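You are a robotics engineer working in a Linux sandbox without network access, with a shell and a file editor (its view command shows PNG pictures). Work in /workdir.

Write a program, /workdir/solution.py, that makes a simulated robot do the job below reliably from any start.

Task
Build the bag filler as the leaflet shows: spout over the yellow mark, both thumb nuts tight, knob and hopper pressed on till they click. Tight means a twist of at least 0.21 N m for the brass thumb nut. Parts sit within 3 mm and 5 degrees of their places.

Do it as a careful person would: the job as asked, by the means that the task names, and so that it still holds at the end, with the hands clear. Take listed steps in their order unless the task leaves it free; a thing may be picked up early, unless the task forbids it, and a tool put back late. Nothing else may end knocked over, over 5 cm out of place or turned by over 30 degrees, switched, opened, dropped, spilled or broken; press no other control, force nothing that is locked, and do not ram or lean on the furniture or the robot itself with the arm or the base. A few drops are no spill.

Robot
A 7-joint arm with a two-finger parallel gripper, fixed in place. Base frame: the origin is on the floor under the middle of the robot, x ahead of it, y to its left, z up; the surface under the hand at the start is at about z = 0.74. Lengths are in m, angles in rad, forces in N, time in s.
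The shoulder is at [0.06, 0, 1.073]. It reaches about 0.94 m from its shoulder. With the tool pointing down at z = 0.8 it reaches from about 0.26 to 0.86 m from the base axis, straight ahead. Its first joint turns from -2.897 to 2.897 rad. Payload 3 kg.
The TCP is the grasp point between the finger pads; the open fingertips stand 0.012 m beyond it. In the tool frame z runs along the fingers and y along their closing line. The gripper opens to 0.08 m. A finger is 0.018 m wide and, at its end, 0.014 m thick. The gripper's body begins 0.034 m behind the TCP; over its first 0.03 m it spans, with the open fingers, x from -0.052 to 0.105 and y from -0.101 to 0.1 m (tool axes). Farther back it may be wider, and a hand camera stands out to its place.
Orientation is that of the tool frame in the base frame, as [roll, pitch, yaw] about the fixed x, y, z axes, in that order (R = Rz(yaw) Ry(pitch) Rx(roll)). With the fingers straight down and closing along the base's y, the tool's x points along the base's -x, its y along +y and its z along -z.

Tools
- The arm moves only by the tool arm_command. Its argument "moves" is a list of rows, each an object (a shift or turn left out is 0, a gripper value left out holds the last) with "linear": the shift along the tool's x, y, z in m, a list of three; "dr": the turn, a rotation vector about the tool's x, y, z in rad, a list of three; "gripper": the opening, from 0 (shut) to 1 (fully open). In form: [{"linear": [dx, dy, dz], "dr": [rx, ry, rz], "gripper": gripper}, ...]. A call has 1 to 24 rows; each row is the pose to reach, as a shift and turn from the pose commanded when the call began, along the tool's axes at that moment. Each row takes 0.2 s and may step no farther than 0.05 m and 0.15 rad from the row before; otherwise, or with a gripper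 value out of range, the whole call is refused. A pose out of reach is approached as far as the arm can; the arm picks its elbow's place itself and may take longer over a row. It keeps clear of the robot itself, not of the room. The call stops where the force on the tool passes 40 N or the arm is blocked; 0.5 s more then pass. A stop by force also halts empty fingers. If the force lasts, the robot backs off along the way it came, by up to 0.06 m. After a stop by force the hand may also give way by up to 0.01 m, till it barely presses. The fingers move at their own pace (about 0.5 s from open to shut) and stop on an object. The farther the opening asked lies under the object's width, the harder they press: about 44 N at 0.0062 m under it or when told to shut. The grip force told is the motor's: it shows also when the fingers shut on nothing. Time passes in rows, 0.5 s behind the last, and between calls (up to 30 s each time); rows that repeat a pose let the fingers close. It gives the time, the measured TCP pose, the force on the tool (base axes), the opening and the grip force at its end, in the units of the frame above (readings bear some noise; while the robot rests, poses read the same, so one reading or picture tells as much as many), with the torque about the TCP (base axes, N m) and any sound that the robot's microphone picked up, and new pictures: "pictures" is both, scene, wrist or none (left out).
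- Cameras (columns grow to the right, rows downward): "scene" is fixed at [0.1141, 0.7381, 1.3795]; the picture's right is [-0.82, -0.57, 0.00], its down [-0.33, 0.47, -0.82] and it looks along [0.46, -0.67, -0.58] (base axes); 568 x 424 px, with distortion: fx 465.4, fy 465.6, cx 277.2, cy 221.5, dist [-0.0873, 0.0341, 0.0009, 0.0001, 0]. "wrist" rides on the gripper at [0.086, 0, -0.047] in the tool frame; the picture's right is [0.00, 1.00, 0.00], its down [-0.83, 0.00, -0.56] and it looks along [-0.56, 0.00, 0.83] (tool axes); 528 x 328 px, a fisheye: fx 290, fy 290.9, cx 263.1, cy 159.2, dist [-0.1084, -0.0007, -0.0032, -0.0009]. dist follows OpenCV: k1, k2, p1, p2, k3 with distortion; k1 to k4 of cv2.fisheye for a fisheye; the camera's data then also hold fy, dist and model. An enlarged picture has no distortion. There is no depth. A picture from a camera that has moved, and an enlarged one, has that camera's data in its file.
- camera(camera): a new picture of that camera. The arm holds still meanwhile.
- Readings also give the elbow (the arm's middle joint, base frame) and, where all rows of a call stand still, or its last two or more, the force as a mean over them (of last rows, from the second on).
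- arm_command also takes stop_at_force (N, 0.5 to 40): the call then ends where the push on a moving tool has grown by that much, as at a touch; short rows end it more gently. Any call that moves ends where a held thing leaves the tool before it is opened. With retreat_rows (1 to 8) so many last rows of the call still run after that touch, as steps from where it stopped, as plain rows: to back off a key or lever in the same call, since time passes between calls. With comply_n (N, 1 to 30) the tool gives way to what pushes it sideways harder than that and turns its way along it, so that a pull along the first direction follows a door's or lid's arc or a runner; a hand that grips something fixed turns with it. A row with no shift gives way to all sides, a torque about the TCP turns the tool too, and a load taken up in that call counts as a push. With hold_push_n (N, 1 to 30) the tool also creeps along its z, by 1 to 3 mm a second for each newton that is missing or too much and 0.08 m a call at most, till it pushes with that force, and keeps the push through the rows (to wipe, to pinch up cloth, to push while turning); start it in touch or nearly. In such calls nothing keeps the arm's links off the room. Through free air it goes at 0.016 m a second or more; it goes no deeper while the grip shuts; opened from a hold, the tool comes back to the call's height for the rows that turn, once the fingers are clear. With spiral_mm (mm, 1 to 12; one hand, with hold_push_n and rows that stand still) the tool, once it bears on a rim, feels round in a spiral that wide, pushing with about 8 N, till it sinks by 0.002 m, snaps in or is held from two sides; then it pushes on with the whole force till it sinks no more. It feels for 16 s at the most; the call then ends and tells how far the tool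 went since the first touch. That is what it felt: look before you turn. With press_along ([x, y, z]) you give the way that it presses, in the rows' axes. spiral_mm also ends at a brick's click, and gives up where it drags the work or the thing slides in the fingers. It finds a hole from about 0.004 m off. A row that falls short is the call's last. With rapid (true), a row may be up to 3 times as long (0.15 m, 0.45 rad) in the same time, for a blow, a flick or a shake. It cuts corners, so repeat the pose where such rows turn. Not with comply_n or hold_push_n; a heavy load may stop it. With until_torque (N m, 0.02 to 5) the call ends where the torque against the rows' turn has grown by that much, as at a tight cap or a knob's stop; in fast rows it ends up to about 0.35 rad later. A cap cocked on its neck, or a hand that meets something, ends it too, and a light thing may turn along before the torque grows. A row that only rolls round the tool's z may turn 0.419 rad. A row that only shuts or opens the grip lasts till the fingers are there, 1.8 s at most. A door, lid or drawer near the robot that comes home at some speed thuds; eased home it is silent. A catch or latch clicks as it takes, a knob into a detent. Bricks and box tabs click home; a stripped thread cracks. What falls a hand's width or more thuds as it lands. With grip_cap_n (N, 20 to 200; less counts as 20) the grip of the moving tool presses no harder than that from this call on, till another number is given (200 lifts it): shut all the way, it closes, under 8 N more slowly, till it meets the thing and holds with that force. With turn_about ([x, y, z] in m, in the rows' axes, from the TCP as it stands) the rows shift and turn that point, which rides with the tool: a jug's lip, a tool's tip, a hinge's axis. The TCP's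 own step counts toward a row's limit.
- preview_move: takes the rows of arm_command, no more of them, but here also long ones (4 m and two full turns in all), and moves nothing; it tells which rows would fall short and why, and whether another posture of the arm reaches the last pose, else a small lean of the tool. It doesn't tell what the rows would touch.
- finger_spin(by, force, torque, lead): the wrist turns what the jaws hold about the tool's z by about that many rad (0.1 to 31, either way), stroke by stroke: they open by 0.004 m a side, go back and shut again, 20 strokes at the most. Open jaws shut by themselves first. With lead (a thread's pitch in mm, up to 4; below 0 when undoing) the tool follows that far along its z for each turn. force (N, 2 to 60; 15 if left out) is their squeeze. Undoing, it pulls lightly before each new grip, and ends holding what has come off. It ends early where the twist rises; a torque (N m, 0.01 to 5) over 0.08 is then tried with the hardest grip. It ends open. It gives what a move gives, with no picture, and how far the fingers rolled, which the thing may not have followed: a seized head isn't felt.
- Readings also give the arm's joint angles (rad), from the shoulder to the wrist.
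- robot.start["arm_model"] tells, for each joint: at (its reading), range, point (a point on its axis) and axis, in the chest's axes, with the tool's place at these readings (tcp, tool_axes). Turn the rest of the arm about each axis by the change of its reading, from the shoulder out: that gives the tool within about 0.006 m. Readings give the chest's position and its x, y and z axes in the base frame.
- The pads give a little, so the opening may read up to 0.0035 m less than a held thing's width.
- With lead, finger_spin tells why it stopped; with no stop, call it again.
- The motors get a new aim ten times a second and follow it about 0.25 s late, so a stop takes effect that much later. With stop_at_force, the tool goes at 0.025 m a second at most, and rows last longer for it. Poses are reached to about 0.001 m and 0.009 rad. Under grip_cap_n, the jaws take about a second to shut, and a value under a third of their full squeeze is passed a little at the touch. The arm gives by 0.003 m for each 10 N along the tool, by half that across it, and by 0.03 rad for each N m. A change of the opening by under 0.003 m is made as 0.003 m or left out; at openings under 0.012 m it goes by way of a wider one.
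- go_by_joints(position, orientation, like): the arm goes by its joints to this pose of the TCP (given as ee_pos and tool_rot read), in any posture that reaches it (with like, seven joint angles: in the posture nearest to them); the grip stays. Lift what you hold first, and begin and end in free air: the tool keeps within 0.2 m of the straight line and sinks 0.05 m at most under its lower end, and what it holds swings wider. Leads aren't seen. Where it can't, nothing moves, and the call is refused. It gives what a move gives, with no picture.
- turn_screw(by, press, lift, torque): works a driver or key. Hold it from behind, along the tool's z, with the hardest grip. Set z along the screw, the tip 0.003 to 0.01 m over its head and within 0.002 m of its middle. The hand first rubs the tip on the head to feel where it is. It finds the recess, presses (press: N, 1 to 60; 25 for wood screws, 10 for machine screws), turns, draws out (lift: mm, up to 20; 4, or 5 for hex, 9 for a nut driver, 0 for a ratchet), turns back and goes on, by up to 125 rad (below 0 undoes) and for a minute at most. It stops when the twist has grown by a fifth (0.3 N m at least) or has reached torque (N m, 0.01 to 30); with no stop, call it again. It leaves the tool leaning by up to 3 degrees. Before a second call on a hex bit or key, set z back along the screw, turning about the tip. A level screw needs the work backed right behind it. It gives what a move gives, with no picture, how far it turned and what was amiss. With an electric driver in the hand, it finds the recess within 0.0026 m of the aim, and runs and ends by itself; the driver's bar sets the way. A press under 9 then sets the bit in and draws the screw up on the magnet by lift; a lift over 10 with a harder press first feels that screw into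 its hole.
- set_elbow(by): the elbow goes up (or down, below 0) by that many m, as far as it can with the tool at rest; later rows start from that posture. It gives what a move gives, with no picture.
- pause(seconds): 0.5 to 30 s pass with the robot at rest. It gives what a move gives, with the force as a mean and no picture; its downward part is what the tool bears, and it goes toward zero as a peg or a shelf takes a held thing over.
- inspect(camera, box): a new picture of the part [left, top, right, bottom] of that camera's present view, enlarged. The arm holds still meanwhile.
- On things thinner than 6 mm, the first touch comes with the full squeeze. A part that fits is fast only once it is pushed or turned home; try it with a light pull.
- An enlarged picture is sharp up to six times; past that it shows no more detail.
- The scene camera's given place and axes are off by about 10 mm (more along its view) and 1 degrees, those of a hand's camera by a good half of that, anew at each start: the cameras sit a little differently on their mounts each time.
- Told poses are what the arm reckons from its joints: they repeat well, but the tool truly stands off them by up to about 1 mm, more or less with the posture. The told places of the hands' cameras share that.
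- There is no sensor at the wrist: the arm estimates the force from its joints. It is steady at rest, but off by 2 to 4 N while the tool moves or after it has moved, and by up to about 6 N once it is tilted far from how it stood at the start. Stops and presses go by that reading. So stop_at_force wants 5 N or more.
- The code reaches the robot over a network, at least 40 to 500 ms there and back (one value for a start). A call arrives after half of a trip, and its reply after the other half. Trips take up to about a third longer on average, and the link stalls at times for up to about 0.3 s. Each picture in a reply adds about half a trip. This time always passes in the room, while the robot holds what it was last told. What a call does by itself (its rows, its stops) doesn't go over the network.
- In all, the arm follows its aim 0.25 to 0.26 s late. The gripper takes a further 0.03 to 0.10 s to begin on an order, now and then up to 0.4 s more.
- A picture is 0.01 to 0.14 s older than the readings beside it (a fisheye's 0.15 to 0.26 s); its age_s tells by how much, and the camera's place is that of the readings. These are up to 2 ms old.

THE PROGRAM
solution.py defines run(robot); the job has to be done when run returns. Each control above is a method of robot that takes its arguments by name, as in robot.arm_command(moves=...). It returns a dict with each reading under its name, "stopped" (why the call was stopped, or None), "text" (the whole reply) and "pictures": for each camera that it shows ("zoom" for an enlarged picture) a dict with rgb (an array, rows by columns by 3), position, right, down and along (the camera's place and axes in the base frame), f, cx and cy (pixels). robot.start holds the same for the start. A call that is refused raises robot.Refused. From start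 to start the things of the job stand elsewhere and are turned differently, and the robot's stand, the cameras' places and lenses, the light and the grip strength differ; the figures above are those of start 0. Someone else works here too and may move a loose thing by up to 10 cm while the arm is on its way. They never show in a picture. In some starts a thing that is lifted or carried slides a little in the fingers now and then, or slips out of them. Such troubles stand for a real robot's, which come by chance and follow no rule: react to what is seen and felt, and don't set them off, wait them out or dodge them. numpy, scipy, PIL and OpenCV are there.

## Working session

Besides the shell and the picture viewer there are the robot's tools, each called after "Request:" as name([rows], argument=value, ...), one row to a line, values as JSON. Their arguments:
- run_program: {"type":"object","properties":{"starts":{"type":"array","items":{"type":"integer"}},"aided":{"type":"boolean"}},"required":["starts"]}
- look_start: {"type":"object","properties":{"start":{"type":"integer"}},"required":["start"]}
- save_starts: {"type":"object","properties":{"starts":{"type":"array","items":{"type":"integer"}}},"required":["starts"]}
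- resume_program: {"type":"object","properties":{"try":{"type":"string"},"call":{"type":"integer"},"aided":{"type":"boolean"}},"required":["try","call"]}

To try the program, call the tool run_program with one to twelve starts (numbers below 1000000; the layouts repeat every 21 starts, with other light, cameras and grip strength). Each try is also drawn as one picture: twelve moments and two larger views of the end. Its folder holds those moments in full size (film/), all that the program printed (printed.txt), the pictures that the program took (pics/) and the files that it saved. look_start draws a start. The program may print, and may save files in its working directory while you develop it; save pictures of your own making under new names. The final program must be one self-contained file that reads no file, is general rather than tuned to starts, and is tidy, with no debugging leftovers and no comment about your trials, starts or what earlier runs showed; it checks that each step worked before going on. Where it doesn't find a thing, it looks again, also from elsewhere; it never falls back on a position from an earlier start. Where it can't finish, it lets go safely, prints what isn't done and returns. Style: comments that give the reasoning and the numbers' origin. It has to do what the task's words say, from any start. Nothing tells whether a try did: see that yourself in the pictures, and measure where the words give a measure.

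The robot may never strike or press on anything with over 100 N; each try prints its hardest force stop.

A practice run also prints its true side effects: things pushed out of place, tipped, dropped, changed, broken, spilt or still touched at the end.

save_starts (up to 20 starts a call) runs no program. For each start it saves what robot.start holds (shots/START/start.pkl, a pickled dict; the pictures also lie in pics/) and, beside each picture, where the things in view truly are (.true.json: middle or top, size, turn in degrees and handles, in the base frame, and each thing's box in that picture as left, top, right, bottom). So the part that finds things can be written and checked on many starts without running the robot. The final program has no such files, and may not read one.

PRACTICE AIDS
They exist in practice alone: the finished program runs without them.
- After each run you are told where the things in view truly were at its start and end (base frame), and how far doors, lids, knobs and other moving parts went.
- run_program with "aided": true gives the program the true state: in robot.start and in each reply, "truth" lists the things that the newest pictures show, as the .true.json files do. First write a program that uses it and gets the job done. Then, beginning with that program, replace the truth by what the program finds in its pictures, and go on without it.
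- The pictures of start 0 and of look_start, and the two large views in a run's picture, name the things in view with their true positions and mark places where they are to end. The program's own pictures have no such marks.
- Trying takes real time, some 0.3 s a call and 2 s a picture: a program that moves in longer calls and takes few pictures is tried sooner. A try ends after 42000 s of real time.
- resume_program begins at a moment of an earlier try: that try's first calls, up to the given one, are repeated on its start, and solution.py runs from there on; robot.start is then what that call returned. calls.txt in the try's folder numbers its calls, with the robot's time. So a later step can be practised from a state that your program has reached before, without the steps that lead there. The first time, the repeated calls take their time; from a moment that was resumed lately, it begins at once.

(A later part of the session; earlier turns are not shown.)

```bash
cd /workdir && cat src/20_vision.py
```

```text
# ---------------------------------------------------------------------------------------------
# Pictures, and fitting a shape to their edges
# ---------------------------------------------------------------------------------------------

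class View:
    """A picture with its lens and the pose of its camera (x right, y down, z along)."""

    DIRECTIONS = 12   # edge directions told apart by the coarse search

    def __init__(self, picture):
        self.rgb = np.asarray(picture["rgb"], np.uint8)
        self.size = np.array(self.rgb.shape[1::-1])
        self.focal = np.array([picture["f"], picture.get("fy", picture["f"])])
        self.centre = np.array([picture["cx"], picture["cy"]])
        self.fisheye = picture.get("model") == "fisheye"   # enlarged pictures have no distortion
        self.dist = np.asarray(picture.get("dist", ()), float)
        axes = np.column_stack([picture["right"], picture["down"], picture["along"]])
        self.told = pose(picture["position"], Rotation.from_matrix(axes).as_matrix())
        self.pose = self.told
        self.usable = np.ones(self.rgb.shape[:2], np.uint8)   # 0 where the hand is in the way
        self._slopes = self._planes = None

    def pixels(self, local):
        """Where points given in the camera's frame show."""
        flat = local[..., :2] / np.maximum(local[..., 2:], 1e-4)
        if self.fisheye:
            radius = np.linalg.norm(flat, axis=-1, keepdims=True) + 1e-9
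            angle = np.arctan(radius)
            flat = flat / radius * angle * np.polyval([*self.dist[::-1], 1], np.minimum(angle, 1.3) ** 2)
        return flat * self.focal + self.centre

    def project(self, points):
        return self.pixels(carry(inv(self.pose), points))

    def shows(self, pixels, border=3):
        inside = np.all((pixels >= border) & (pixels <= self.size - 1 - border), axis=-1)
        column, row = np.moveaxis(np.clip(pixels, 0, self.size - 1).astype(int), -1, 0)
        return inside & (self.usable[row, column] > 0)

    def hull(self, local):
        """The outline, in pixels, of points given in the camera's frame."""
        return cv2.convexHull(np.clip(self.pixels(local), -4000, 4000).astype(np.int32))

    def cropped(self, points):
        """The part of the view round these points."""
        pixels = self.project(points)
        low = np.clip(pixels.min(0) - 12, 0, self.size - 24).astype(int)
        high = np.clip(pixels.max(0) + 12, low + 24, self.size).astype(int)
        part = copy.copy(self)
        part.rgb, part.usable = (image[low[1]:high[1], low[0]:high[0]] for image in (self.rgb, self.usable))
        part.size, part.centre = high - low, self.centre - low
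        return part

    def slopes(self):
        """Gradients of lightness and of two colour differences, as shares of the local lightness.

        Colour counts extra: bare metal mirrors the wood's lightness, and shadows have no colour.
        """
        if self._slopes is None:
            red, green, blue = np.moveaxis(self.rgb.astype(np.float32), -1, 0)
            light = (red + green + blue) / 3
            local = cv2.GaussianBlur(light, (0, 0), 8) + 20
            layers = [cv2.GaussianBlur(layer, (0, 0), blur)
                      for layer, blur in ((light, 1.0), (red - green, 1.4), (green - blue, 1.4))]
            self._slopes = [np.dstack([cv2.Sobel(layer, cv2.CV_32F, *axis) / (8 * local) for layer in layers])
                            for axis in ((1, 0), (0, 1))]
        return self._slopes

    def planes(self):
        """For each direction, how surely (0 to 1) an edge with that normal runs through each pixel."""
        if self._planes is None:
            gx, gy = self.slopes()
            total = (gx * gx + gy * gy).sum(-1) + 1e-12
            strength = np.sqrt(total)
            sure = strength / (strength + FAINT_EDGE) * (strength > FAINT_EDGE / 3) * self.usable
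            self._planes = []
            for angle in np.arange(self.DIRECTIONS) * np.pi / self.DIRECTIONS:
                share = ((gx * np.cos(angle) + gy * np.sin(angle)) ** 2).sum(-1) / total
                self._planes.append((sure * share ** 4).astype(np.float32))
        return self._planes


FAINT_EDGE = 0.02   # change of lightness per pixel at a faint edge; wood grain stays under half of it
SOME_SUPPORT = 0.55   # share of its edges that a thing has to show; true fits have 0.75 to 0.95


def sample(image, pixels):
    pixels = np.asarray(pixels, np.float32)
    grid = pixels if pixels.ndim == 3 else pixels[None]
    values = cv2.remap(image, grid[..., 0], grid[..., 1], cv2.INTER_LINEAR, borderMode=cv2.BORDER_REPLICATE)
    return values if pixels.ndim == 3 else values[0]


def outline(view, shape, place, others=()):
    """The shape's edge points that the view sees, and the edges' normals in the picture."""
    points, directions = shape.edges((inv(place) @ view.pose)[:3, 3])
    pixels = view.project(carry(place, points))
    along = unit(view.project(carry(place, points + directions * 1e-4)) - pixels)
    seen = view.shows(pixels)
    for other in others:
        seen[seen] = ~other.shape.hides(carry(inv(other.pose) @ place, points[seen]),
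                                        (inv(other.pose) @ view.pose)[:3, 3])
    return points[seen], np.c_[-along[:, 1], along[:, 0]][seen]


def search(views, shape, guess, spread, others, frame):
    """The pose within +-spread (shifts and turns in the frame's axes) that meets most edges.

    The range is halved again and again; cells are rated on edges widened by the cell's size in
    pixels, so the right cell never rates low, and only the best few hundred are kept.
    """
    tracks = []
    for view in views:
        points, normals = outline(view, shape, guess, others)
        if len(points):
            every = len(points) // 120 + 1
            bins = np.rint(np.arctan2(normals[:, 1], normals[:, 0]) / np.pi * View.DIRECTIONS).astype(int)
            tracks.append((view, points[::every], bins[::every] % View.DIRECTIONS))
    if not tracks:
        return guess

    def pixels(view, points, cells):
        local = inv(view.pose) @ frame @ nudge(cells) @ inv(frame) @ guess
        return view.pixels(points @ local[:, :3, :3].transpose(0, 2, 1) + local[:, None, :3, 3])

    probes = np.vstack([np.zeros(6), np.eye(6) * 1e-4])
    gain = np.max([np.abs(p[1:] - p[0]).max(2).mean(1) / 1e-4 for p in (pixels(v, q, probes) for v, q, _ in tracks)], 0)

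    def rate(cells, slack):
        total = np.zeros(len(cells))
        for view, points, bins in tracks:
            kernel = np.ones((2 * int(slack) + 1,) * 2, np.uint8)
            planes = np.array([cv2.dilate(plane, kernel) for plane in view.planes()])
            at = np.clip(np.rint(pixels(view, points, cells)), 0, view.size - 1).astype(int)
            total += planes[bins, at[..., 1], at[..., 0]].sum(1)
        return total

    cells, half = np.zeros((1, 6)), np.array(spread, float)
    while (half * gain).max() > 0.8:
        if len(cells) >= 3000:
            cells = cells[np.argsort(-rate(cells, np.linalg.norm(half * gain) + 0.5))[:400]]
        axis = np.argmax(half * gain)
        half[axis] /= 2
        step = np.eye(6)[axis] * half[axis]
        cells = np.vstack([cells - step, cells + step])
    return frame @ nudge(cells[np.argmax(rate(cells, 1))]) @ inv(frame) @ guess


def nearest_edges(view, pixels, normals, reach):
    """Offset along each normal to the strongest near edge, and how sure that edge is (0 to 1)."""
    offsets = np.arange(-reach - 0.5, reach + 0.51, 0.5)
    line = pixels[:, None] + offsets[:, None] * normals[:, None]
    along = np.c_[normals[:, 1], -normals[:, 0]][:, None]
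    gx, gy = (sum(sample(g, line + side * along) for side in (-1.5, 0, 1.5)) / 3 for g in view.slopes())
    strength = np.linalg.norm(gx * normals[:, None, :1] + gy * normals[:, None, 1:], axis=-1)
    whole = np.sqrt((gx * gx + gy * gy).sum(-1))
    before, here, after = strength[:, :-2], strength[:, 1:-1], strength[:, 2:]
    peaks = here * (here >= before) * (here > after) * (here > 0.85 * whole[:, 1:-1])
    best = np.argmax(peaks * np.exp(-(offsets[1:-1] / reach) ** 2), axis=1)
    rows = np.arange(len(best))
    a, b, c = before[rows, best], here[rows, best], after[rows, best]
    fine = np.clip((a - c) / (2 * np.minimum(a - 2 * b + c, -1e-9)), -0.5, 0.5)
    return offsets[1:-1][best] + 0.5 * fine, np.clip(peaks[rows, best] / FAINT_EDGE * 2 - 0.6, 0, 1)


def refine(views, shape, start, guess, sigma, others, frame):
    """Least-squares fit to the nearest edges, held to the guess within sigma.

    Returns the pose and its support: the share of the shape's visible edges that were found.
    """
    sigma = np.maximum(np.array(sigma, float), 1e-7)
    local = inv(frame) @ guess
    state = as_six(inv(frame) @ start @ inv(local))
    support = 0.0
    for reach in (5, 4, 3, 2.5, 2):
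        probes = frame @ nudge(state + np.vstack([np.zeros(6), np.eye(6) * 1e-5])) @ local
        place = probes[0]
        slopes, errors, sure = [], [], []
        for view in views:
            points, normals = outline(view, shape, place, others)
            if len(points):
                pixels = np.array([view.project(carry(probe, points)) for probe in probes])
                offset, found = nearest_edges(view, pixels[0], normals, reach)
                slopes.append(((pixels[1:] - pixels[0]) * normals).sum(-1).T / 1e-5)
                errors.append(offset)
                sure.append(found)
        if sum(map(len, errors)) < 12:
            return place, 0.0
        slopes, errors, sure = np.vstack(slopes), np.concatenate(errors), np.concatenate(sure)
        step = np.zeros(6)
        for _ in range(4):
            # Neighbouring edge points err alike, so each counts as if it were 2 pixels uncertain.
            weight = sure / (1 + ((errors - slopes @ step) / (0.4 * reach)) ** 2) / 2 ** 2
            step = np.linalg.solve(slopes.T * weight @ slopes + np.diag(sigma ** -2.0),
                                   slopes.T * weight @ errors - state / sigma ** 2)
        state = state + step
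        support = float(np.mean(sure * (np.abs(errors - slopes @ step) < 1.6)))
    return frame @ nudge(state) @ local, support


def fit(views, shape, guess, spread, sigma=None, others=(), frame=None):
    frame = guess if frame is None else frame
    margin = np.linalg.norm(spread[:3]) + np.linalg.norm(spread[3:]) * np.linalg.norm(shape.high - shape.low)
    views = [view.cropped(carry(guess, shape.grown(margin))) for view in views]
    start = search(views, shape, guess, spread, others, frame)
    return refine(views, shape, start, guess, spread if sigma is None else sigma, others, frame)


def spans(x=0.0, y=0.0, z=0.0, roll=0.0, pitch=0.0, yaw=0.0):
    """Ranges for a fit, from mm and degrees."""
    return np.r_[np.array([x, y, z]) * MM, np.radians([roll, pitch, yaw])]


def calibrate(views, base):
    """The true camera pose relative to the told one, and the base's pose, from views of the mark.

    The mark is first fitted in each view alone. Its corners then tie the views together.
    """
    mark = SHAPES["mark"]
    corners = mark.corners[::2]
    sightings = []
    for view in views:
        found, support = fit([view], mark, base @ MARK_ON_BASE, spans(25, 25, 16, yaw=5), spans(25, 25, 16, 3, 3, 5))
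        if support > 0.6:
            sightings.append((view, view.project(carry(found, corners))))
    if len(sightings) < 0.7 * len(views):
        return None

    def solution(x):
        return nudge(x[:6]), base @ level(x[6], x[7], 0, x[8])

    def errors(x):
        mount, place = solution(x)
        # Told poses scatter by about 0.2 mm, so errors are taken in that unit at the mark.
        misses = []
        for view, seen in sightings:
            local = carry(inv(view.told @ mount) @ place @ MARK_ON_BASE, corners)
            misses.append((view.pixels(local) - seen) * local[:, 2:] / view.focal / (0.2 * MM))
        return np.r_[np.ravel(misses), x[:3] / (5 * MM), x[3:6] / 0.015]

    result = least_squares(errors, np.zeros(9), loss="soft_l1", f_scale=2, x_scale=0.01)
    return solution(result.x) if np.median(np.abs(result.fun)) < 4 else None
```

```bash
cd /workdir && cat src/30_survey.py
```

```text
# ---------------------------------------------------------------------------------------------
# The survey: finding things in a set of pictures from above
# ---------------------------------------------------------------------------------------------

# Colours as logarithms of red/green, blue/green and green, less those of the table's wood, which
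# takes out the light's tint and strength; then how far each may stray.
GREY, GREEN = ((-0.1, 0.2, 0.15), (0.1, 0.09, 0.35)), ((-0.8, -0.13, -0.1), (0.25, 0.2, 0.5))
YELLOW = ((0.1, -0.85, 0), (0.15, 0.3, 0.6))

# A part's colour, the height (mm) of its most telling level cut, and the bore in that cut.
# Parts are sought in this order, the large ones first.
Look = namedtuple("Look", "colour spread cut bore")
LOOKS = {
    "table": Look((0, 0, 0), (0.08, 0.1, 0.4), 0, 0),
    "paper": Look((-0.09, 0.19, 0.2), (0.08, 0.09, 0.45), 0, 0),
    "mark": Look(*YELLOW, 0, 0),
    "bed": Look((-0.09, 0.19, 0.5), (0.1, 0.1, 0.25), 9.5, 0),
    "top plate": Look((-0.15, 0.28, -0.45), (0.1, 0.11, 0.25), 9.5, 0),
    "slide": Look(*GREEN, 19, 0),
    "hopper": Look((-0.07, 0.16, 0.1), (0.1, 0.08, 0.3), 77.5, 0),
    "lid": Look(*GREEN, 9.5, 0),
    "spout": Look(*GREY, 39.4, 16),
    "nut": Look(*YELLOW, 15.5, 4),
    "knob": Look((0.95, 0.1, -0.8), (0.3, 0.25, 0.5), 21, 0),
    "long sleeve": Look(*GREY, 94.5, 4.5),
    "short sleeve": Look((-0.1, 0.2, -1.0), (0.2, 0.22, 0.35), 26.5, 0),
}
PLATES = ("bed", "top plate", "slide")
PEG_BOARD = 8 * MM


def log_colour(rgb):
    red, green, blue = np.moveaxis(np.log(rgb + np.float32(4)), -1, 0)
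    return np.stack([red - green, blue - green, green], -1)


def wood_colour(views):
    """The median of all wood-like pixels: yellowish, unlike floor, walls and parts."""
    colours = np.vstack([log_colour(view.rgb[::6, ::6]).reshape(-1, 3) for view in views])
    return np.median(colours[(np.abs(colours[:, 0] - 0.09) < 0.13) & (np.abs(colours[:, 1] + 0.3) < 0.17)], axis=0)


def likeness(colours, kind, wood):
    """For each pixel, how much it looks like the part, from 0 to 1."""
    look = LOOKS[kind]
    off = (colours - np.float32(wood + look.colour)) / np.float32(look.spread)
    return np.exp(-0.5 * (off ** 2).sum(-1))


def doubled(gx, gy):
    """Gradients with their angles doubled, so that an edge counts the same from both sides."""
    return np.dstack([gx * gx - gy * gy, 2 * gx * gy])


class Survey:
    """Lays the views over each other on level planes: only what lies in a plane coincides there."""

    CELL = 2 * MM

    def __init__(self, views):
        self.views = views
        self.wood = wood_colour(views)
        reach = np.vstack([self.footprint(view, TABLE) for view in views]).clip([-0.2, -1.05], 1.1)
        self.origin = reach.min(0)
        self.size = (np.ptp(reach, axis=0) / self.CELL).astype(int)
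        # Bare table has nothing but wood within 30 mm; parts are sought within the outline of it.
        wood = cv2.blur(self.evidence(self.images("table"), TABLE)[0], (5, 5)) > 0.4
        bare = np.argwhere(ndimage.distance_transform_edt(np.pad(wood, 1))[1:-1, 1:-1] * self.CELL > 30 * MM)[:, ::-1]
        self.bare = self.origin + bare[::5] * self.CELL
        inside = cv2.fillConvexPoly(np.zeros(wood.shape, np.uint8), cv2.convexHull(bare.astype(np.int32)), 1)
        self.on_table = np.uint8(ndimage.distance_transform_edt(inside == 0) * self.CELL < 70 * MM)

    @staticmethod
    def footprint(view, z):
        """The view's corners on a plane, cut off where the sight gets too flat to be of use."""
        corners = (np.array([[0, 0], [1, 0], [1, 1], [0, 1]]) * view.size - view.centre) / view.focal
        rays = np.c_[corners, np.ones(4)] @ view.pose[:3, :3].T
        return view.pose[:2, 3] + rays[:, :2] * (view.pose[2, 3] - z) / np.maximum(-rays[:, 2:], 0.55)

    def layers(self, images, z):
        """For each view: a window of the grid, its image laid on the plane there, and where it sees."""
        for view, image in zip(self.views, images):
            cells = (self.footprint(view, z) - self.origin) / self.CELL
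            low, high = (np.clip(c, 0, self.size).astype(int) for c in (cells.min(0), cells.max(0)))
            if np.all(high > low):
                corner = self.origin + low * self.CELL
                plane = np.array([[self.CELL, 0, corner[0]], [0, self.CELL, corner[1]], [0, 0, z], [0, 0, 1]])
                lens = np.array([[view.focal[0], 0, view.centre[0]], [0, view.focal[1], view.centre[1]], [0, 0, 1]])
                laid, seen = (cv2.warpPerspective(source, lens @ (inv(view.pose) @ plane)[:3], tuple(high - low),
                                                  flags=cv2.WARP_INVERSE_MAP | mode, borderMode=border)
                              for source, mode, border in ((image, cv2.INTER_LINEAR, cv2.BORDER_REPLICATE),
                                                           (view.usable, cv2.INTER_NEAREST, cv2.BORDER_CONSTANT)))
                yield np.s_[low[1]:high[1], low[0]:high[0]], laid, seen.astype(np.float32)

    def evidence(self, images, z):
        """The mean likeness on a plane, and the mean direction of its edges."""
        total = np.zeros((*self.size[::-1], 4), np.float32)
        for window, laid, seen in self.layers(images, z):
            edges = sum(doubled(*(cv2.Sobel(laid[..., k], cv2.CV_32F, *axis) / 8 for axis in ((1, 0), (0, 1))))
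                        for k in (1, 2))
            edges /= np.hypot(edges[..., :1], edges[..., 1:]) + 0.03 ** 2
            total[window] += np.dstack([laid[..., 0], edges, np.ones_like(seen)]) * seen[..., None]
        return np.moveaxis(total[..., :3] / (total[..., 3:] + 0.2), -1, 0)

    def images(self, kind, blanked=()):
        """For each view, the likeness to a part and the two layers that edges are taken from."""
        for view in self.views:
            colours = cv2.GaussianBlur(log_colour(view.rgb), (0, 0), 1)
            alike = likeness(colours, kind, self.wood)
            for thing in blanked:
                if view.shows(view.project(thing.points())).any():
                    cv2.fillConvexPoly(alike, view.hull(carry(inv(view.pose), thing.points())), 0)
            yield np.dstack([alike, colours[..., 1:]])

    def candidates(self, kind, rests, count, blanked=()):
        """The likeliest poses of a part that rests in one of these ways, each with its score."""
        shape, look = SHAPES[kind], LOOKS[kind]
        half = int(np.linalg.norm(shape.high - shape.low) / 2 / self.CELL) + 8
        grid = np.dstack(np.meshgrid(*[np.arange(-half, half + 1) * self.CELL] * 2))
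        best, which = np.full(self.size[::-1], -1, np.float32), np.zeros(self.size[::-1], int)
        placed = []
        for rest in rests:
            upright = rest[2, 2] > 0.9
            z = carry(rest, [0, 0, look.cut * MM] if upright else shape.middle)[2]
            colour, *edges = self.evidence(self.images(kind, blanked), z)
            is_round = abs(rest[2, 2]) > 0.9 and kind not in PLATES + ("mark",)
            for yaw in [0] if is_round else np.radians(np.arange(0, 360, 6 if upright else 15)):
                place = turn(z=yaw) @ rest
                local = carry(inv(place), np.dstack([grid, np.full(grid.shape[:2], z)]))
                inside = shape.holds(local, 0.2 * MM)
                grown = ndimage.distance_transform_edt(~inside)
                around = (grown > 1.2) & (grown < 4)
                inside &= np.hypot(local[..., 0], local[..., 1]) >= look.bore * MM * upright
                score = cv2.filter2D(colour, -1, inside / inside.sum() - 0.6 * around / around.sum())
                if is_round or not upright:
                    rim = doubled(*np.gradient(ndimage.gaussian_filter(inside * 1.0, 0.7))[::-1])
                    rim /= np.hypot(rim[..., 0], rim[..., 1]).sum()
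                    score = 0.6 * (score + sum(cv2.filter2D(edges[k], -1, rim[..., k]) for k in (0, 1)))
                which[score > best] = len(placed)
                best = np.maximum(best, score)
                placed.append(place)
        found = []
        best[self.on_table == 0] = -1
        for _ in range(count):
            row, column = np.unravel_index(np.argmax(best), best.shape)
            found.append((shift(*self.origin + np.array([column, row]) * self.CELL) @ placed[which[row, column]],
                          float(best[row, column])))
            cv2.circle(best, (int(column), int(row)), int(0.8 * (shape.high - shape.low)[1] / self.CELL), -1, -1)
        return found

    def best_views(self, point, count):
        """The views that look down on the point most steeply."""
        views = [view for view in self.views if view.shows(view.project(point), 12)]
        return sorted(views, key=lambda view: unit(point - view.pose[:3, 3])[2])[:count]

    def surfaces(self):
        """Points on all that stands up and has edges or print: where the views agree best along a sight."""
        images = []
        for view in self.views:
            light = log_colour(view.rgb)
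            light = light[..., 2] - 0.5 * light[..., 1]
            images.append(cv2.GaussianBlur(light, (0, 0), 1.5) - cv2.GaussianBlur(light, (0, 0), 5))
        heights = TABLE + np.arange(-4, 280, 4) * MM
        sights, best, depth = [], [], []
        for view in self.views:
            pixels = np.dstack(np.meshgrid(*(np.arange(2, n, 4) for n in view.size)))
            rays = np.dstack([(pixels - view.centre) / view.focal, np.ones(pixels.shape[:2])]) @ view.pose[:3, :3].T
            sights.append(rays / np.minimum(rays[..., 2:], -0.01))
            best.append(np.where(view.shows(pixels), 0.0, np.inf))
            depth.append(np.zeros(pixels.shape[:2]))
        for z in heights:
            sums, squares, count = np.zeros((3, *self.size[::-1]), np.float32)
            for window, laid, seen in self.layers(images, z):
                sums[window] += laid * seen
                squares[window] += laid * laid * seen
                count[window] += seen
            # The mean correlation of all pairs of views; the 0.006 is about the pictures' grain.
            shared, whole = (cv2.blur(a, (5, 5)) for a in (sums * sums - squares, (count - 1) * (squares + count * 0.006 ** 2)))
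            agreement = shared / (whole + 1e-9) * (1 - 0.5 / np.maximum(count, 1))
            # Wood grain along the camera's way agrees at any height, so the table gets a head start.
            agreement += 0.25 * (abs(z - TABLE) < 5 * MM) * (agreement > 0.4)
            for view, sight, top, found in zip(self.views, sights, best, depth):
                cells = (view.pose[:2, 3] + sight[..., :2] * (z - view.pose[2, 3]) - self.origin) / self.CELL
                value = sample(agreement, cells)
                found[value > top] = z
                np.maximum(top, value, out=top)
        clouds = [(view.pose[:3, 3] + sight * (found - view.pose[2, 3])[..., None])[(top > 0.6) & (found > 0)]
                  for view, sight, top, found in zip(self.views, sights, best, depth)]
        points = np.vstack(clouds)
        witnesses = sum(np.isfinite(cKDTree(cloud).query(points, distance_upper_bound=4 * MM)[0]) for cloud in clouds if len(cloud))
        points = points[(witnesses >= 3) & (points[:, 2] > TABLE + 6 * MM)]
        return points[np.unique(np.rint(points / (5 * MM)), axis=0, return_index=True)[1]]

    def leaflets(self, points):
        """Points all over the two leaflets, A3 boards that lean back by 30 degrees side by side.

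        The views agree only on bits of print. Most of the given points are such bits, which tells
        the plane; the paper along its foot then tells where each board ends. No part is sought
        there afterwards, for the drawings look much like parts.
        """
        lean, step = np.radians(30), 7 * MM

        def crowd(yaw):
            depths = np.sort(carry(inv(level(0, 0, TABLE, yaw) @ turn(y=lean)), points)[:, 0])
            counts = np.searchsorted(depths, depths + 5 * MM) - np.arange(len(depths))
            return counts.max(), yaw, depths[counts.argmax()] + 2.5 * MM

        boards = np.zeros((0, 3))
        if len(points) < 100:
            return boards
        count, yaw, depth = max(map(crowd, np.radians(np.arange(-120, 120, 0.5))))
        plane = level(0, 0, TABLE, yaw) @ shift(depth / np.cos(lean)) @ turn(y=lean)
        sheet = np.stack(np.meshgrid(0, np.arange(-1, 1, step), np.arange(0, 0.3, step)), -1)[:, 0]
        feet = carry(plane, sheet[:, 1:4])
        votes = np.zeros(len(sheet))
        for view, image in zip(self.views, self.images("paper")):
            pixels = view.project(feet)
            votes += ((sample(image[..., 0], pixels) - 0.3) * view.shows(pixels)).sum(1)
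        width = round(0.42 / step) + 1
        scores = np.convolve(np.sign(votes), np.ones(width), "valid")
        for _ in range(2):
            first = np.argmax(scores)
            if count > 60 and scores[first] > width / 4:
                board = carry(plane, sheet[first:first + width].reshape(-1, 3))
                boards = np.vstack([boards, board])
                cv2.fillConvexPoly(self.on_table, cv2.convexHull(np.int32((board[:, :2] - self.origin) / self.CELL)), 0)
            scores[max(first - width, 0):first + width] = 0
        return boards


def clutter_of(points, boards, things):
    """The leaflets, and the points that are on nothing known and are no lone strays."""
    known = cKDTree(np.vstack([boards] + [thing.points() for thing in things]))
    points = points[known.query(points)[0] > 15 * MM]
    return np.vstack([boards, points[cKDTree(points).query(points, 6)[0][:, -1] < 10 * MM]])


def rests(kind, lying):
    """The ways that a part can rest: on the table, or on a plate or board about 10 mm thick."""
    shape = SHAPES[kind]
    if lying:
        return [shift(z=TABLE + shape.high[0]) @ turn(y=np.pi / 2) @ shift(*-shape.middle)]
    return [shift(z=TABLE + height) for height in ((0,) if kind in PLATES else (0, 10 * MM))]


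def grounded(part, others):
    """The pose, set on what the part must rest on: the views tell its height only to 2 mm."""
    foot = part.points()[:, 2].min()
    plumb = np.c_[np.tile(part.middle()[:2], (60, 1)), TABLE + (np.arange(60) + 0.5) * 0.5 * MM]
    tops = [plumb[other.shape.holds(carry(inv(other.pose), plumb)), 2].max(initial=0) + 0.25 * MM for other in others]
    grounds = [top for top in tops if abs(top - foot) < 5 * MM] or [TABLE, TABLE + PEG_BOARD]
    return lifted(part.pose, min(np.array(grounds) - foot, key=abs))


def overlaps(thing, others):
    core = 0.7 * thing.points() + 0.3 * thing.middle()
    return any(other.shape.holds(carry(inv(other.pose), core)).mean() > 0.2 for other in others)


def find_base(survey, built):
    """The base by its yellow mark, which fits both ways round; None if it isn't seen.

    Only one view is used, since views disagree by some 10 mm before the camera is calibrated.
    """
    tries = [(None, SOME_SUPPORT)]
    for mark, _ in survey.candidates("mark", [shift(z=TABLE + BASE_TOP)], 3):
        for view, flip in itertools.product(survey.best_views(mark[:3, 3], 2), (0, np.pi)):
            guess = mark @ turn(z=flip) @ inv(MARK_ON_BASE)
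            others = [Thing(thing.kind, guess @ inv(built[0].pose) @ thing.pose) for thing in built[1:]]
            tries.append(fit([view], SHAPES["base"], guess, spans(12, 12, yaw=8), spans(12, 12, 6, 1, 1, 8), others))
    place = max(tries, key=lambda pair: pair[1])[0]
    return place if place is None else level(*place[:2, 3], TABLE, yaw_of(place))


def find_parts(survey, kind, count, known, doubted):
    """Up to so many parts of a kind. Places where a closer look found none rank lower.

    Colour score and edge support add up to 1.3 or more for true parts, mostly less for others.
    """
    shape = SHAPES[kind]
    found = []
    for lying in (False,) if kind in PLATES + ("lid",) else (False, True):
        for place, score in survey.candidates(kind, rests(kind, lying), count + (10 if lying else 4), known * lying):
            for guess in (place, place @ turn(z=np.pi)) if kind == "bed" else (place,):
                part = Thing(kind, guess)
                views = survey.best_views(carry(guess, shape.middle * [1, 1, 2]), 4)
                turns = 6 if kind in PLATES else 15 if lying else 0
                others = [thing for thing in known if apart(thing.pose, guess) < 0.25]
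                part.pose, support = fit(views, shape, guess, spans(6, 6, 7, yaw=turns), others=others,
                                         frame=shift(*part.middle()))
                part.pose = grounded(part, others)
                doubt = sum(other.kind == kind and apart(other.pose, part.pose) < 15 * MM for other in doubted)
                if support > SOME_SUPPORT:
                    found.append((score + support - 0.4 * doubt, part))
                DBG.append((kind, lying, part, score, support))  # DEV
        parts, ranks = [], []
        for rank, part in sorted(found, key=lambda pair: -pair[0]):
            if len(parts) < count and rank > 0.8 and not overlaps(part, known + parts):
                parts.append(part)
                ranks.append(rank)
        if len(parts) == count and min(ranks) > 1.3:
            break
    return parts
```

```bash
cd /workdir && cat src/40_arm.py src/50_plan.py
```

```text
# ---------------------------------------------------------------------------------------------
# The arm
# ---------------------------------------------------------------------------------------------

# Link lengths, as they follow from the joint axes in robot.start["arm_model"].
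SHOULDER = np.array([0.06, 0, 1.073])
UPPER_ARM, FOREARM, WRIST_OFFSET, HAND_LENGTH = 0.3266, 0.3928, 0.088, 0.207
FOREARM_BEND = 0.211       # joint 5's axis dips this much under the line from elbow to wrist
FULL_STRETCH = 0.714       # shoulder to wrist, with the elbow still a little bent
EASY_STRETCH = 0.695       # on the way, where the elbow may not be at its best place
LAST_JOINT = (-0.785, 2.862)   # middle and half width of joint 7's range
FULL_OPENING = 80 * MM
GUARD = 8                  # N that end a guarded move; the reading is off by up to 4 N on the way

Posture = namedtuple("Posture", "stretch joint6 joint7 links")


def posture(tool):
    """About how the arm stands, its elbow up; links are the middles of balls round the wrist."""
    along = tool[:3, 2]
    hub = tool[:3, 3] - HAND_LENGTH * along
    outward = unit((hub - SHOULDER) * [1, 1, 0])
    offset = unit(outward - (outward @ along) * along)
    wrist = hub - WRIST_OFFSET * offset
    stretch = np.linalg.norm(wrist - SHOULDER)
    cosine = (FOREARM ** 2 + stretch ** 2 - UPPER_ARM ** 2) / (2 * FOREARM * stretch)
    rise = np.arcsin((wrist - SHOULDER)[2] / stretch) - np.arccos(min(cosine, 1)) - FOREARM_BEND
    forearm = outward * np.cos(rise) + [0, 0, np.sin(rise)]
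    left = np.cross(offset, along)
    joint7 = np.arctan2(tool[:3, 1] @ offset, -tool[:3, 0] @ offset)
    # The forearm joins the wrist from the left, where it stands out by 0.13 m.
    links = [hub, wrist - 0.01 * left, wrist + 0.035 * left, wrist + 0.08 * left, wrist + 0.06 * left - 0.1 * forearm]
    return Posture(stretch, np.arctan2(forearm @ offset, forearm @ along),
                   LAST_JOINT[0] + wrap(joint7 - LAST_JOINT[0]), np.array(links))


def reachable(tool, stretch=FULL_STRETCH):
    """The margins on the joints' ranges leave room for the arm's own choice of elbow."""
    arm = posture(tool)
    return (0.24 < arm.stretch < stretch and -0.3 < arm.joint6 < 2.8
            and abs(arm.joint7 - LAST_JOINT[0]) < LAST_JOINT[1] - 0.2)


def azimuth(position):
    return np.arctan2(position[1], position[0] - SHOULDER[0])


def around(radius, angle, z, pitch=0.0, twist=0.0):
    """A hand pose by its distance and azimuth from the shoulder."""
    return hand_pose((SHOULDER[0] + radius * np.cos(angle), radius * np.sin(angle), z), angle - twist, pitch)


def drawn_in(tool, stretch=EASY_STRETCH):
    """The pose, moved towards the shoulder if the arm would be overstretched."""
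    while posture(tool).stretch > stretch:
        tool = shift(*-2 * MM * unit((tool[:3, 3] - SHOULDER) * [1, 1, 0])) @ tool
    return tool


def swing(start, end, height):
    """The level way between two hand poses: round the shoulder, turning as joint 7 allows."""
    def polar(tool):
        angle = azimuth(tool[:3, 3])
        joint7 = posture(tool).joint7
        twist = joint7 + wrap(angle - yaw_of(tool) - joint7)
        return np.array([np.linalg.norm(tool[:2, 3] - SHOULDER[:2]), angle, twist, pitch_of(tool)])

    a, b = polar(start), polar(end)
    length = np.hypot(b[0] - a[0], max(a[0], b[0]) * (b[1] - a[1]))
    count = int(max(length / 0.04, np.hypot(b[1] - b[2] - a[1] + a[2], b[3] - a[3]) / 0.13)) + 2
    return [around(radius, angle, height, pitch, twist) for radius, angle, twist, pitch in np.linspace(a, b, count)]


def finger_boxes(opening):
    """The finger on the +y side, tip and root, as (low, high) in the tool's frame."""
    return np.array([[(-9, 0, -6), (9, 16, 12)], [(-11, 0, -34), (11, 28, -6)]]) * MM + [0, opening / 2, 0]


# The gripper's body; the narrow camera and the box opposite it; the flange with its handle.
BODY_BOXES = np.array([[(-32, -101, -160), (32, 101, -34)], [(-52, -22, -160), (105, 22, -34)],
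                       [(-65, -101, -200), (65, 101, -100)]]) * MM
LINK_RADIUS = 0.056


def box_corners(boxes):
    """Corners of the boxes and of their mirror images across the closing line's middle."""
    corners = np.array([c for low, high in boxes for c in itertools.product(*zip(low, high))])
    return np.vstack([corners, corners * [1, -1, 1]])


def gap(tool, boxes, points):
    """Least distance from the points to the boxes and their mirror images; below 0 inside."""
    if not len(points):
        return np.inf
    local = carry(inv(tool), points)
    local[:, 1] = np.abs(local[:, 1])
    beyond = np.maximum(boxes[:, None, 0] - local, local - boxes[:, None, 1])
    return (np.linalg.norm(np.maximum(beyond, 0), axis=-1) + np.minimum(beyond.max(-1), 0)).min()


def body_gap(tool, points):
    """Room round the gripper's body, the camera and the wrist, the table included."""
    links = posture(tool).links
    return min(gap(tool, BODY_BOXES, points), carry(tool, box_corners(BODY_BOXES))[:, 2].min() - TABLE,
               np.linalg.norm(points - links[:, None], axis=-1).min(initial=np.inf) - LINK_RADIUS,
               links[:, 2].min() - TABLE - LINK_RADIUS)


class Arm:
    """Moves, grips and takes pictures. `pose` is measured; `aim` is what rows are relative to."""

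    def __init__(self, robot):
        self.robot = robot
        self.clicked = False
        self.note(robot.start)
        self.aim = self.pose
        self.lens = View(robot.start["pictures"]["wrist"])
        self.told_mount = inv(self.pose) @ self.lens.told
        self.mount_error = np.eye(4)

    @property
    def mount(self):
        return self.told_mount @ self.mount_error

    def note(self, reply):
        self.reply = reply
        self.pose = pose(reply["ee_pos"], Rotation.from_euler("xyz", reply["tool_rot"]).as_matrix())
        self.width = reply["width"]
        heard = reply["text"].partition("heard:")[2].partition("\n")[0]
        self.clicked |= "snap" in heard or "click" in heard

    def follow(self, poses, rest=0, **options):
        """Runs through the poses, then stands still for some rows. False if the arm stopped early."""
        poses = poses + poses[-1:] * rest
        for first in range(0, len(poses), 21):
            batch = poses[first:first + 21]
            rows = [as_six(inv(self.aim) @ target).tolist() for target in batch]
            self.note(self.robot.arm_command(moves=[{"linear": row[:3], "dr": row[3:]} for row in rows], **options))
            if self.reply["stopped"] or "out of reach" in self.reply["text"]:
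                self.aim = self.pose
                return False
            self.aim = batch[-1]
        return True

    def move(self, target, step=0.045, rest=0, **options):
        return self.follow(line(self.aim, target, step), rest, **options)

    def probe(self, target, step):
        """A move that ends at a touch. The reading also jumps in free air, so a stop is tried twice."""
        return any(self.move(target, step, rest=1, stop_at_force=GUARD) for _ in range(2))

    def spiral(self):
        """From a touch on a rim, feels round for the hole and sinks into it."""
        down = (self.pose[:3, :3].T @ [0, 0, -1]).tolist()
        self.note(self.robot.arm_command(moves=[{}] * 3, hold_push_n=GUARD, spiral_mm=4, press_along=down))
        self.aim = self.pose

    def roll(self, angle, step, opening=None, **options):
        """Sets the opening, then turns about the tool's z along the rods' thread. False if stopped."""
        angles = np.linspace(0, angle, int(abs(angle) / step) + 2)
        rows = [{"linear": [0, 0, THREAD_PITCH * a / (2 * np.pi)], "dr": [0, 0, a]} for a in angles.tolist()]
        if opening is not None:
            rows[0]["gripper"] = opening / FULL_OPENING
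        self.note(self.robot.arm_command(moves=rows, **options))
        self.aim = self.pose if self.reply["stopped"] else self.aim @ pose(rows[-1]["linear"]) @ turn(z=angle)
        return not self.reply["stopped"]

    def settle(self, target):
        """In free air: takes out what the joints' friction left over, about 0.5 mm and 4 mrad."""
        for _ in range(3):
            error = as_six(inv(self.pose) @ target)
            if np.linalg.norm(error[:3]) < 0.35 * MM and np.linalg.norm(error[3:]) < 0.003:
                break
            self.aim = self.pose
            self.move(target, rest=1)
        self.aim = target

    def fingers(self, opening, **options):
        row = {"gripper": float(np.clip(opening / FULL_OPENING, 0, 1))}
        self.note(self.robot.arm_command(moves=[row] * 2, **options))

    def view_from(self, tool, view=None):
        """The view as the calibrated camera has it at this tool pose, the fingers masked out."""
        if view is None:
            view = self.lens
            view.told = tool @ self.told_mount
        view.pose = view.told @ self.mount_error
        view.usable[:] = 1
        boxes = finger_boxes(self.width) + np.array([[-2], [2]]) * MM
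        for corners in box_corners(boxes).reshape(-1, 8, 3):
            cv2.fillConvexPoly(view.usable, view.hull(carry(inv(self.mount), corners)), 0)
        return view

    def box_round(self, points):
        """The part of the picture with these points. Enlarged past four times, edges only get softer."""
        pixels = np.clip(self.view_from(self.pose).project(points), 0, self.lens.size)
        half = np.maximum((pixels.max(0) - pixels.min(0)) / 2, 66)
        middle = np.clip((pixels.max(0) + pixels.min(0)) / 2, half, self.lens.size - half)
        return np.r_[middle - half, middle + half].astype(int).tolist()

    def picture(self, box):
        view = View(self.robot.inspect(camera="wrist", box=box)["pictures"]["zoom"])
        return self.view_from(self.pose, view)

# ---------------------------------------------------------------------------------------------
# Choosing a grasp that suits both ends of a move
# ---------------------------------------------------------------------------------------------

# Width between the pads, the place for the TCP in the part's frame (mm) and the tool's turn from
# fingers down (degrees); the best first. The fingertips reach 12 mm farther. Parts that go on
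# beside a rod's tip are gripped high, so that the palm stays over the tip. The hopper is wider
# than the jaws and is pinched by its wall. At a pinch the slide is taken by its tab, and a lying
# sleeve by its ends.
Grip = namedtuple("Grip", "width x y z yaw roll", defaults=[0, 0])
ALONG_PLATE = (0, -20, 20, -35, 35, -50, 50, -65, 65)
GRIPS = {
    "long sleeve": [Grip(20, 0, 0, 93)],
    "short sleeve": [Grip(20, 0, 0, 27), Grip(20, 0, 0, 22), Grip(27, 0, 0, 13.5, roll=90)],
    "bed": [Grip(56, x, 0, 13.5) for x in ALONG_PLATE],
    "top plate": [Grip(52, x, 0, 13.5) for x in ALONG_PLATE],
    "spout": [Grip(41, 0, 0, 42)],
    "slide": [Grip(44, -8, 0, 27), Grip(44, -30, 0, 27), Grip(26, 25.5, -42, 22, yaw=90)],
    "nut": [Grip(29.5, 0, 0, 17)],
    "knob": [Grip(27, 0, 0, 23)],
    "hopper": [Grip(3, 0, 43.5, 73), Grip(3, 0, -43.5, 73)],
    "lid": [Grip(24, 0, 0, 27)],
}
LEAST_ROOM = 2.5 * MM      # twice the error of a measured place
AMPLE_ROOM = 15 * MM
PLAY = 5 * MM              # between each pad and the part on the way down

Pick = namedtuple("Pick", "cost tool grasp width opening aside")
Plan = namedtuple("Plan", "cost pick place drop")


def symmetries(kind):
    """The turns of a part that leave it as it is."""
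    count = {"bed": 1, "slide": 1, "top plate": 2}.get(kind, 24)
    return [turn(z=angle) for angle in np.arange(count) * 2 * np.pi / count]


def grasps(kind, askew):
    """Tool poses in the part's frame, with how awkward each is and its width; the plainest first.

    Jaws that stand askew to the part may tip it a little. That does for setting it aside.
    """
    found = [(abs(pitch) / 20 + abs(roll) / 6 + 0.15 * rank + (grip.yaw + grip.roll) / 90, grip.width * MM,
              hand_pose(np.array(grip[1:4]) * MM, np.radians(grip.yaw + flip)) @ turn(x=np.radians(grip.roll))
              @ turn(y=np.radians(pitch)) @ turn(x=np.radians(roll)))
             for rank, grip in enumerate(GRIPS[kind])
             for flip in ((0, 180) if kind in PLATES else (0,))
             for pitch in range(-75, 76, 5)
             for roll in ((0, -8, 8, -16, 16) if askew and abs(pitch) < 30 else (0,))]
    return sorted(found, key=lambda entry: entry[0])


def strain(tool, opening, obstacles):
    """How tight a hand pose is, 0 with ample room all round; and the least room."""
    body, fingers = body_gap(tool, obstacles), gap(tool, finger_boxes(opening), obstacles)
    arm = posture(tool)
    cost = (2 * max(0, 1 - body / AMPLE_ROOM) ** 2 + max(0, 1 - fingers / (AMPLE_ROOM / 2)) ** 2
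            + 0.02 * (arm.joint7 - LAST_JOINT[0]) ** 2 + max(0, arm.stretch - 0.68) * 10)
    return cost, min(body, fingers)


def lowest_tip(tool, opening):
    return carry(tool, box_corners(finger_boxes(opening)))[:, 2].min()


def best_pick(part, grasp, width, obstacles, least_room):
    """Where room is short the jaws open less, or come down off the middle of a plate and draw it in."""
    options, own = [], part.points()
    approaches = [(PLAY, 0), (PLAY / 2, 0)] + [(7 * MM, way * 4.5 * MM) for way in (-1, 1) if part.kind in PLATES]
    ends = [np.eye(4), shift(z=part.shape.height) @ turn(y=np.pi)] if "sleeve" in part.kind else [np.eye(4)]
    for place in (part.pose @ end @ spin for end in ends for spin in symmetries(part.kind)):
        square = place @ grasp
        slope = square[2, 1]   # of the closing line
        if abs(slope) > 0.3 or square[2, 2] > -0.6:
            continue
        for play, aside in approaches:
            # A leaning fingertip's corner reaches lower, so the pads go higher up the part; but
            # past 7 mm the higher pad has too little of it.
            opening, upward = width + 2 * play, unit(np.array([0, 0, 1]) - slope * square[:3, 1])
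            raised = max(0, own[:, 2].min() + 1.5 * MM - lowest_tip(square, opening)) / upward[2]
            closed = shift(*raised * upward) @ square
            tool = closed @ shift(y=aside)
            if raised + abs(slope) * width / 2 > 7 * MM or not reachable(tool) or gap(tool, BODY_BOXES, own) < LEAST_ROOM:
                continue
            cost, room = strain(tool, opening, obstacles)
            if room >= least_room:
                cost += 0.5 * (play != PLAY) + 2 * abs(slope)
                options.append(Pick(cost, tool, inv(place) @ closed, width, opening, aside))
                if room > 2 * LEAST_ROOM:
                    break
    return min(options, key=lambda pick: pick.cost, default=None)


def best_place(kind, pick, goal, obstacles, most_drop):
    """Where the hand finds no room at the seat, it lets go higher and the part slides home."""
    options = []
    for same in symmetries(kind):
        tool, drop = goal @ same @ pick.grasp, 0.0
        while drop <= most_drop and reachable(lifted(tool, drop)) and lowest_tip(tool, pick.width) > TABLE:
            cost, room = strain(lifted(tool, drop), pick.width + PLAY, obstacles)
            if room >= LEAST_ROOM:
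                options.append(Plan(pick.cost + cost + drop / 0.02, pick, tool, drop))
                break
            drop += LEAST_ROOM - room + 0.5 * MM
    return min(options, key=lambda plan: plan.cost, default=None)


def plan_move(part, goal, at_part, at_goal, least_room, most_drop=0.0, askew=False):
    """The easiest way to take the part to the goal in one grasp, or None."""
    best, enough = None, np.inf
    for awkward, width, grasp in grasps(part.kind, askew):
        if awkward >= enough:
            break
        pick = best_pick(part, grasp, width, at_part, least_room)
        plan = pick and best_place(part.kind, pick._replace(cost=pick.cost + awkward), goal, at_goal, most_drop)
        if plan and not (best and best.cost <= plan.cost):
            best, enough = plan, min(plan.cost, awkward + 1.5)
    return best


# The leaflet's steps (heights in mm). A part meets its host `entry` above its seat there, and may
# be let go as much as `most_drop` above it. Screwing or pressing then takes it `sink` deeper.
Step = namedtuple("Step", "kind host seat entry most_drop sink")
STEPS = [Step(kind, host, shift(x, y, z * MM), *np.array(heights) * MM) for kind, host, x, y, z, *heights in (
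    ("long sleeve", "base", -ROD_X, 0, 14, 160, 50, 0),
    ("long sleeve", "base", ROD_X, 0, 14, 160, 50, 0),
    ("bed", "base", 0, 0, 109, 65, 26, 0),
    ("spout", "bed", MARK_X, 0, -30.5, 40, 26, 0),
    ("short sleeve", "base", -ROD_X, 0, 119, 55, 20, 0),
    ("short sleeve", "base", ROD_X, 0, 119, 55, 20, 0),
    ("slide", "bed", 0, 0, 10, 6, 2, 0),
    ("top plate", "base", 0, 0, 146, 28, 0, 0),
    ("nut", "base", -ROD_X, 0, 163, 11, 3, 7),
    ("nut", "base", ROD_X, 0, 163, 11, 3, 7),
    ("knob", "slide", *PIN, 20, 12, 3, 2),
    ("hopper", "top plate", 0, 0, 2.5, 7.5, 0, 1.5),
    ("lid", "hopper", 0, 0, 71.5, 6, 0, 0))]
```

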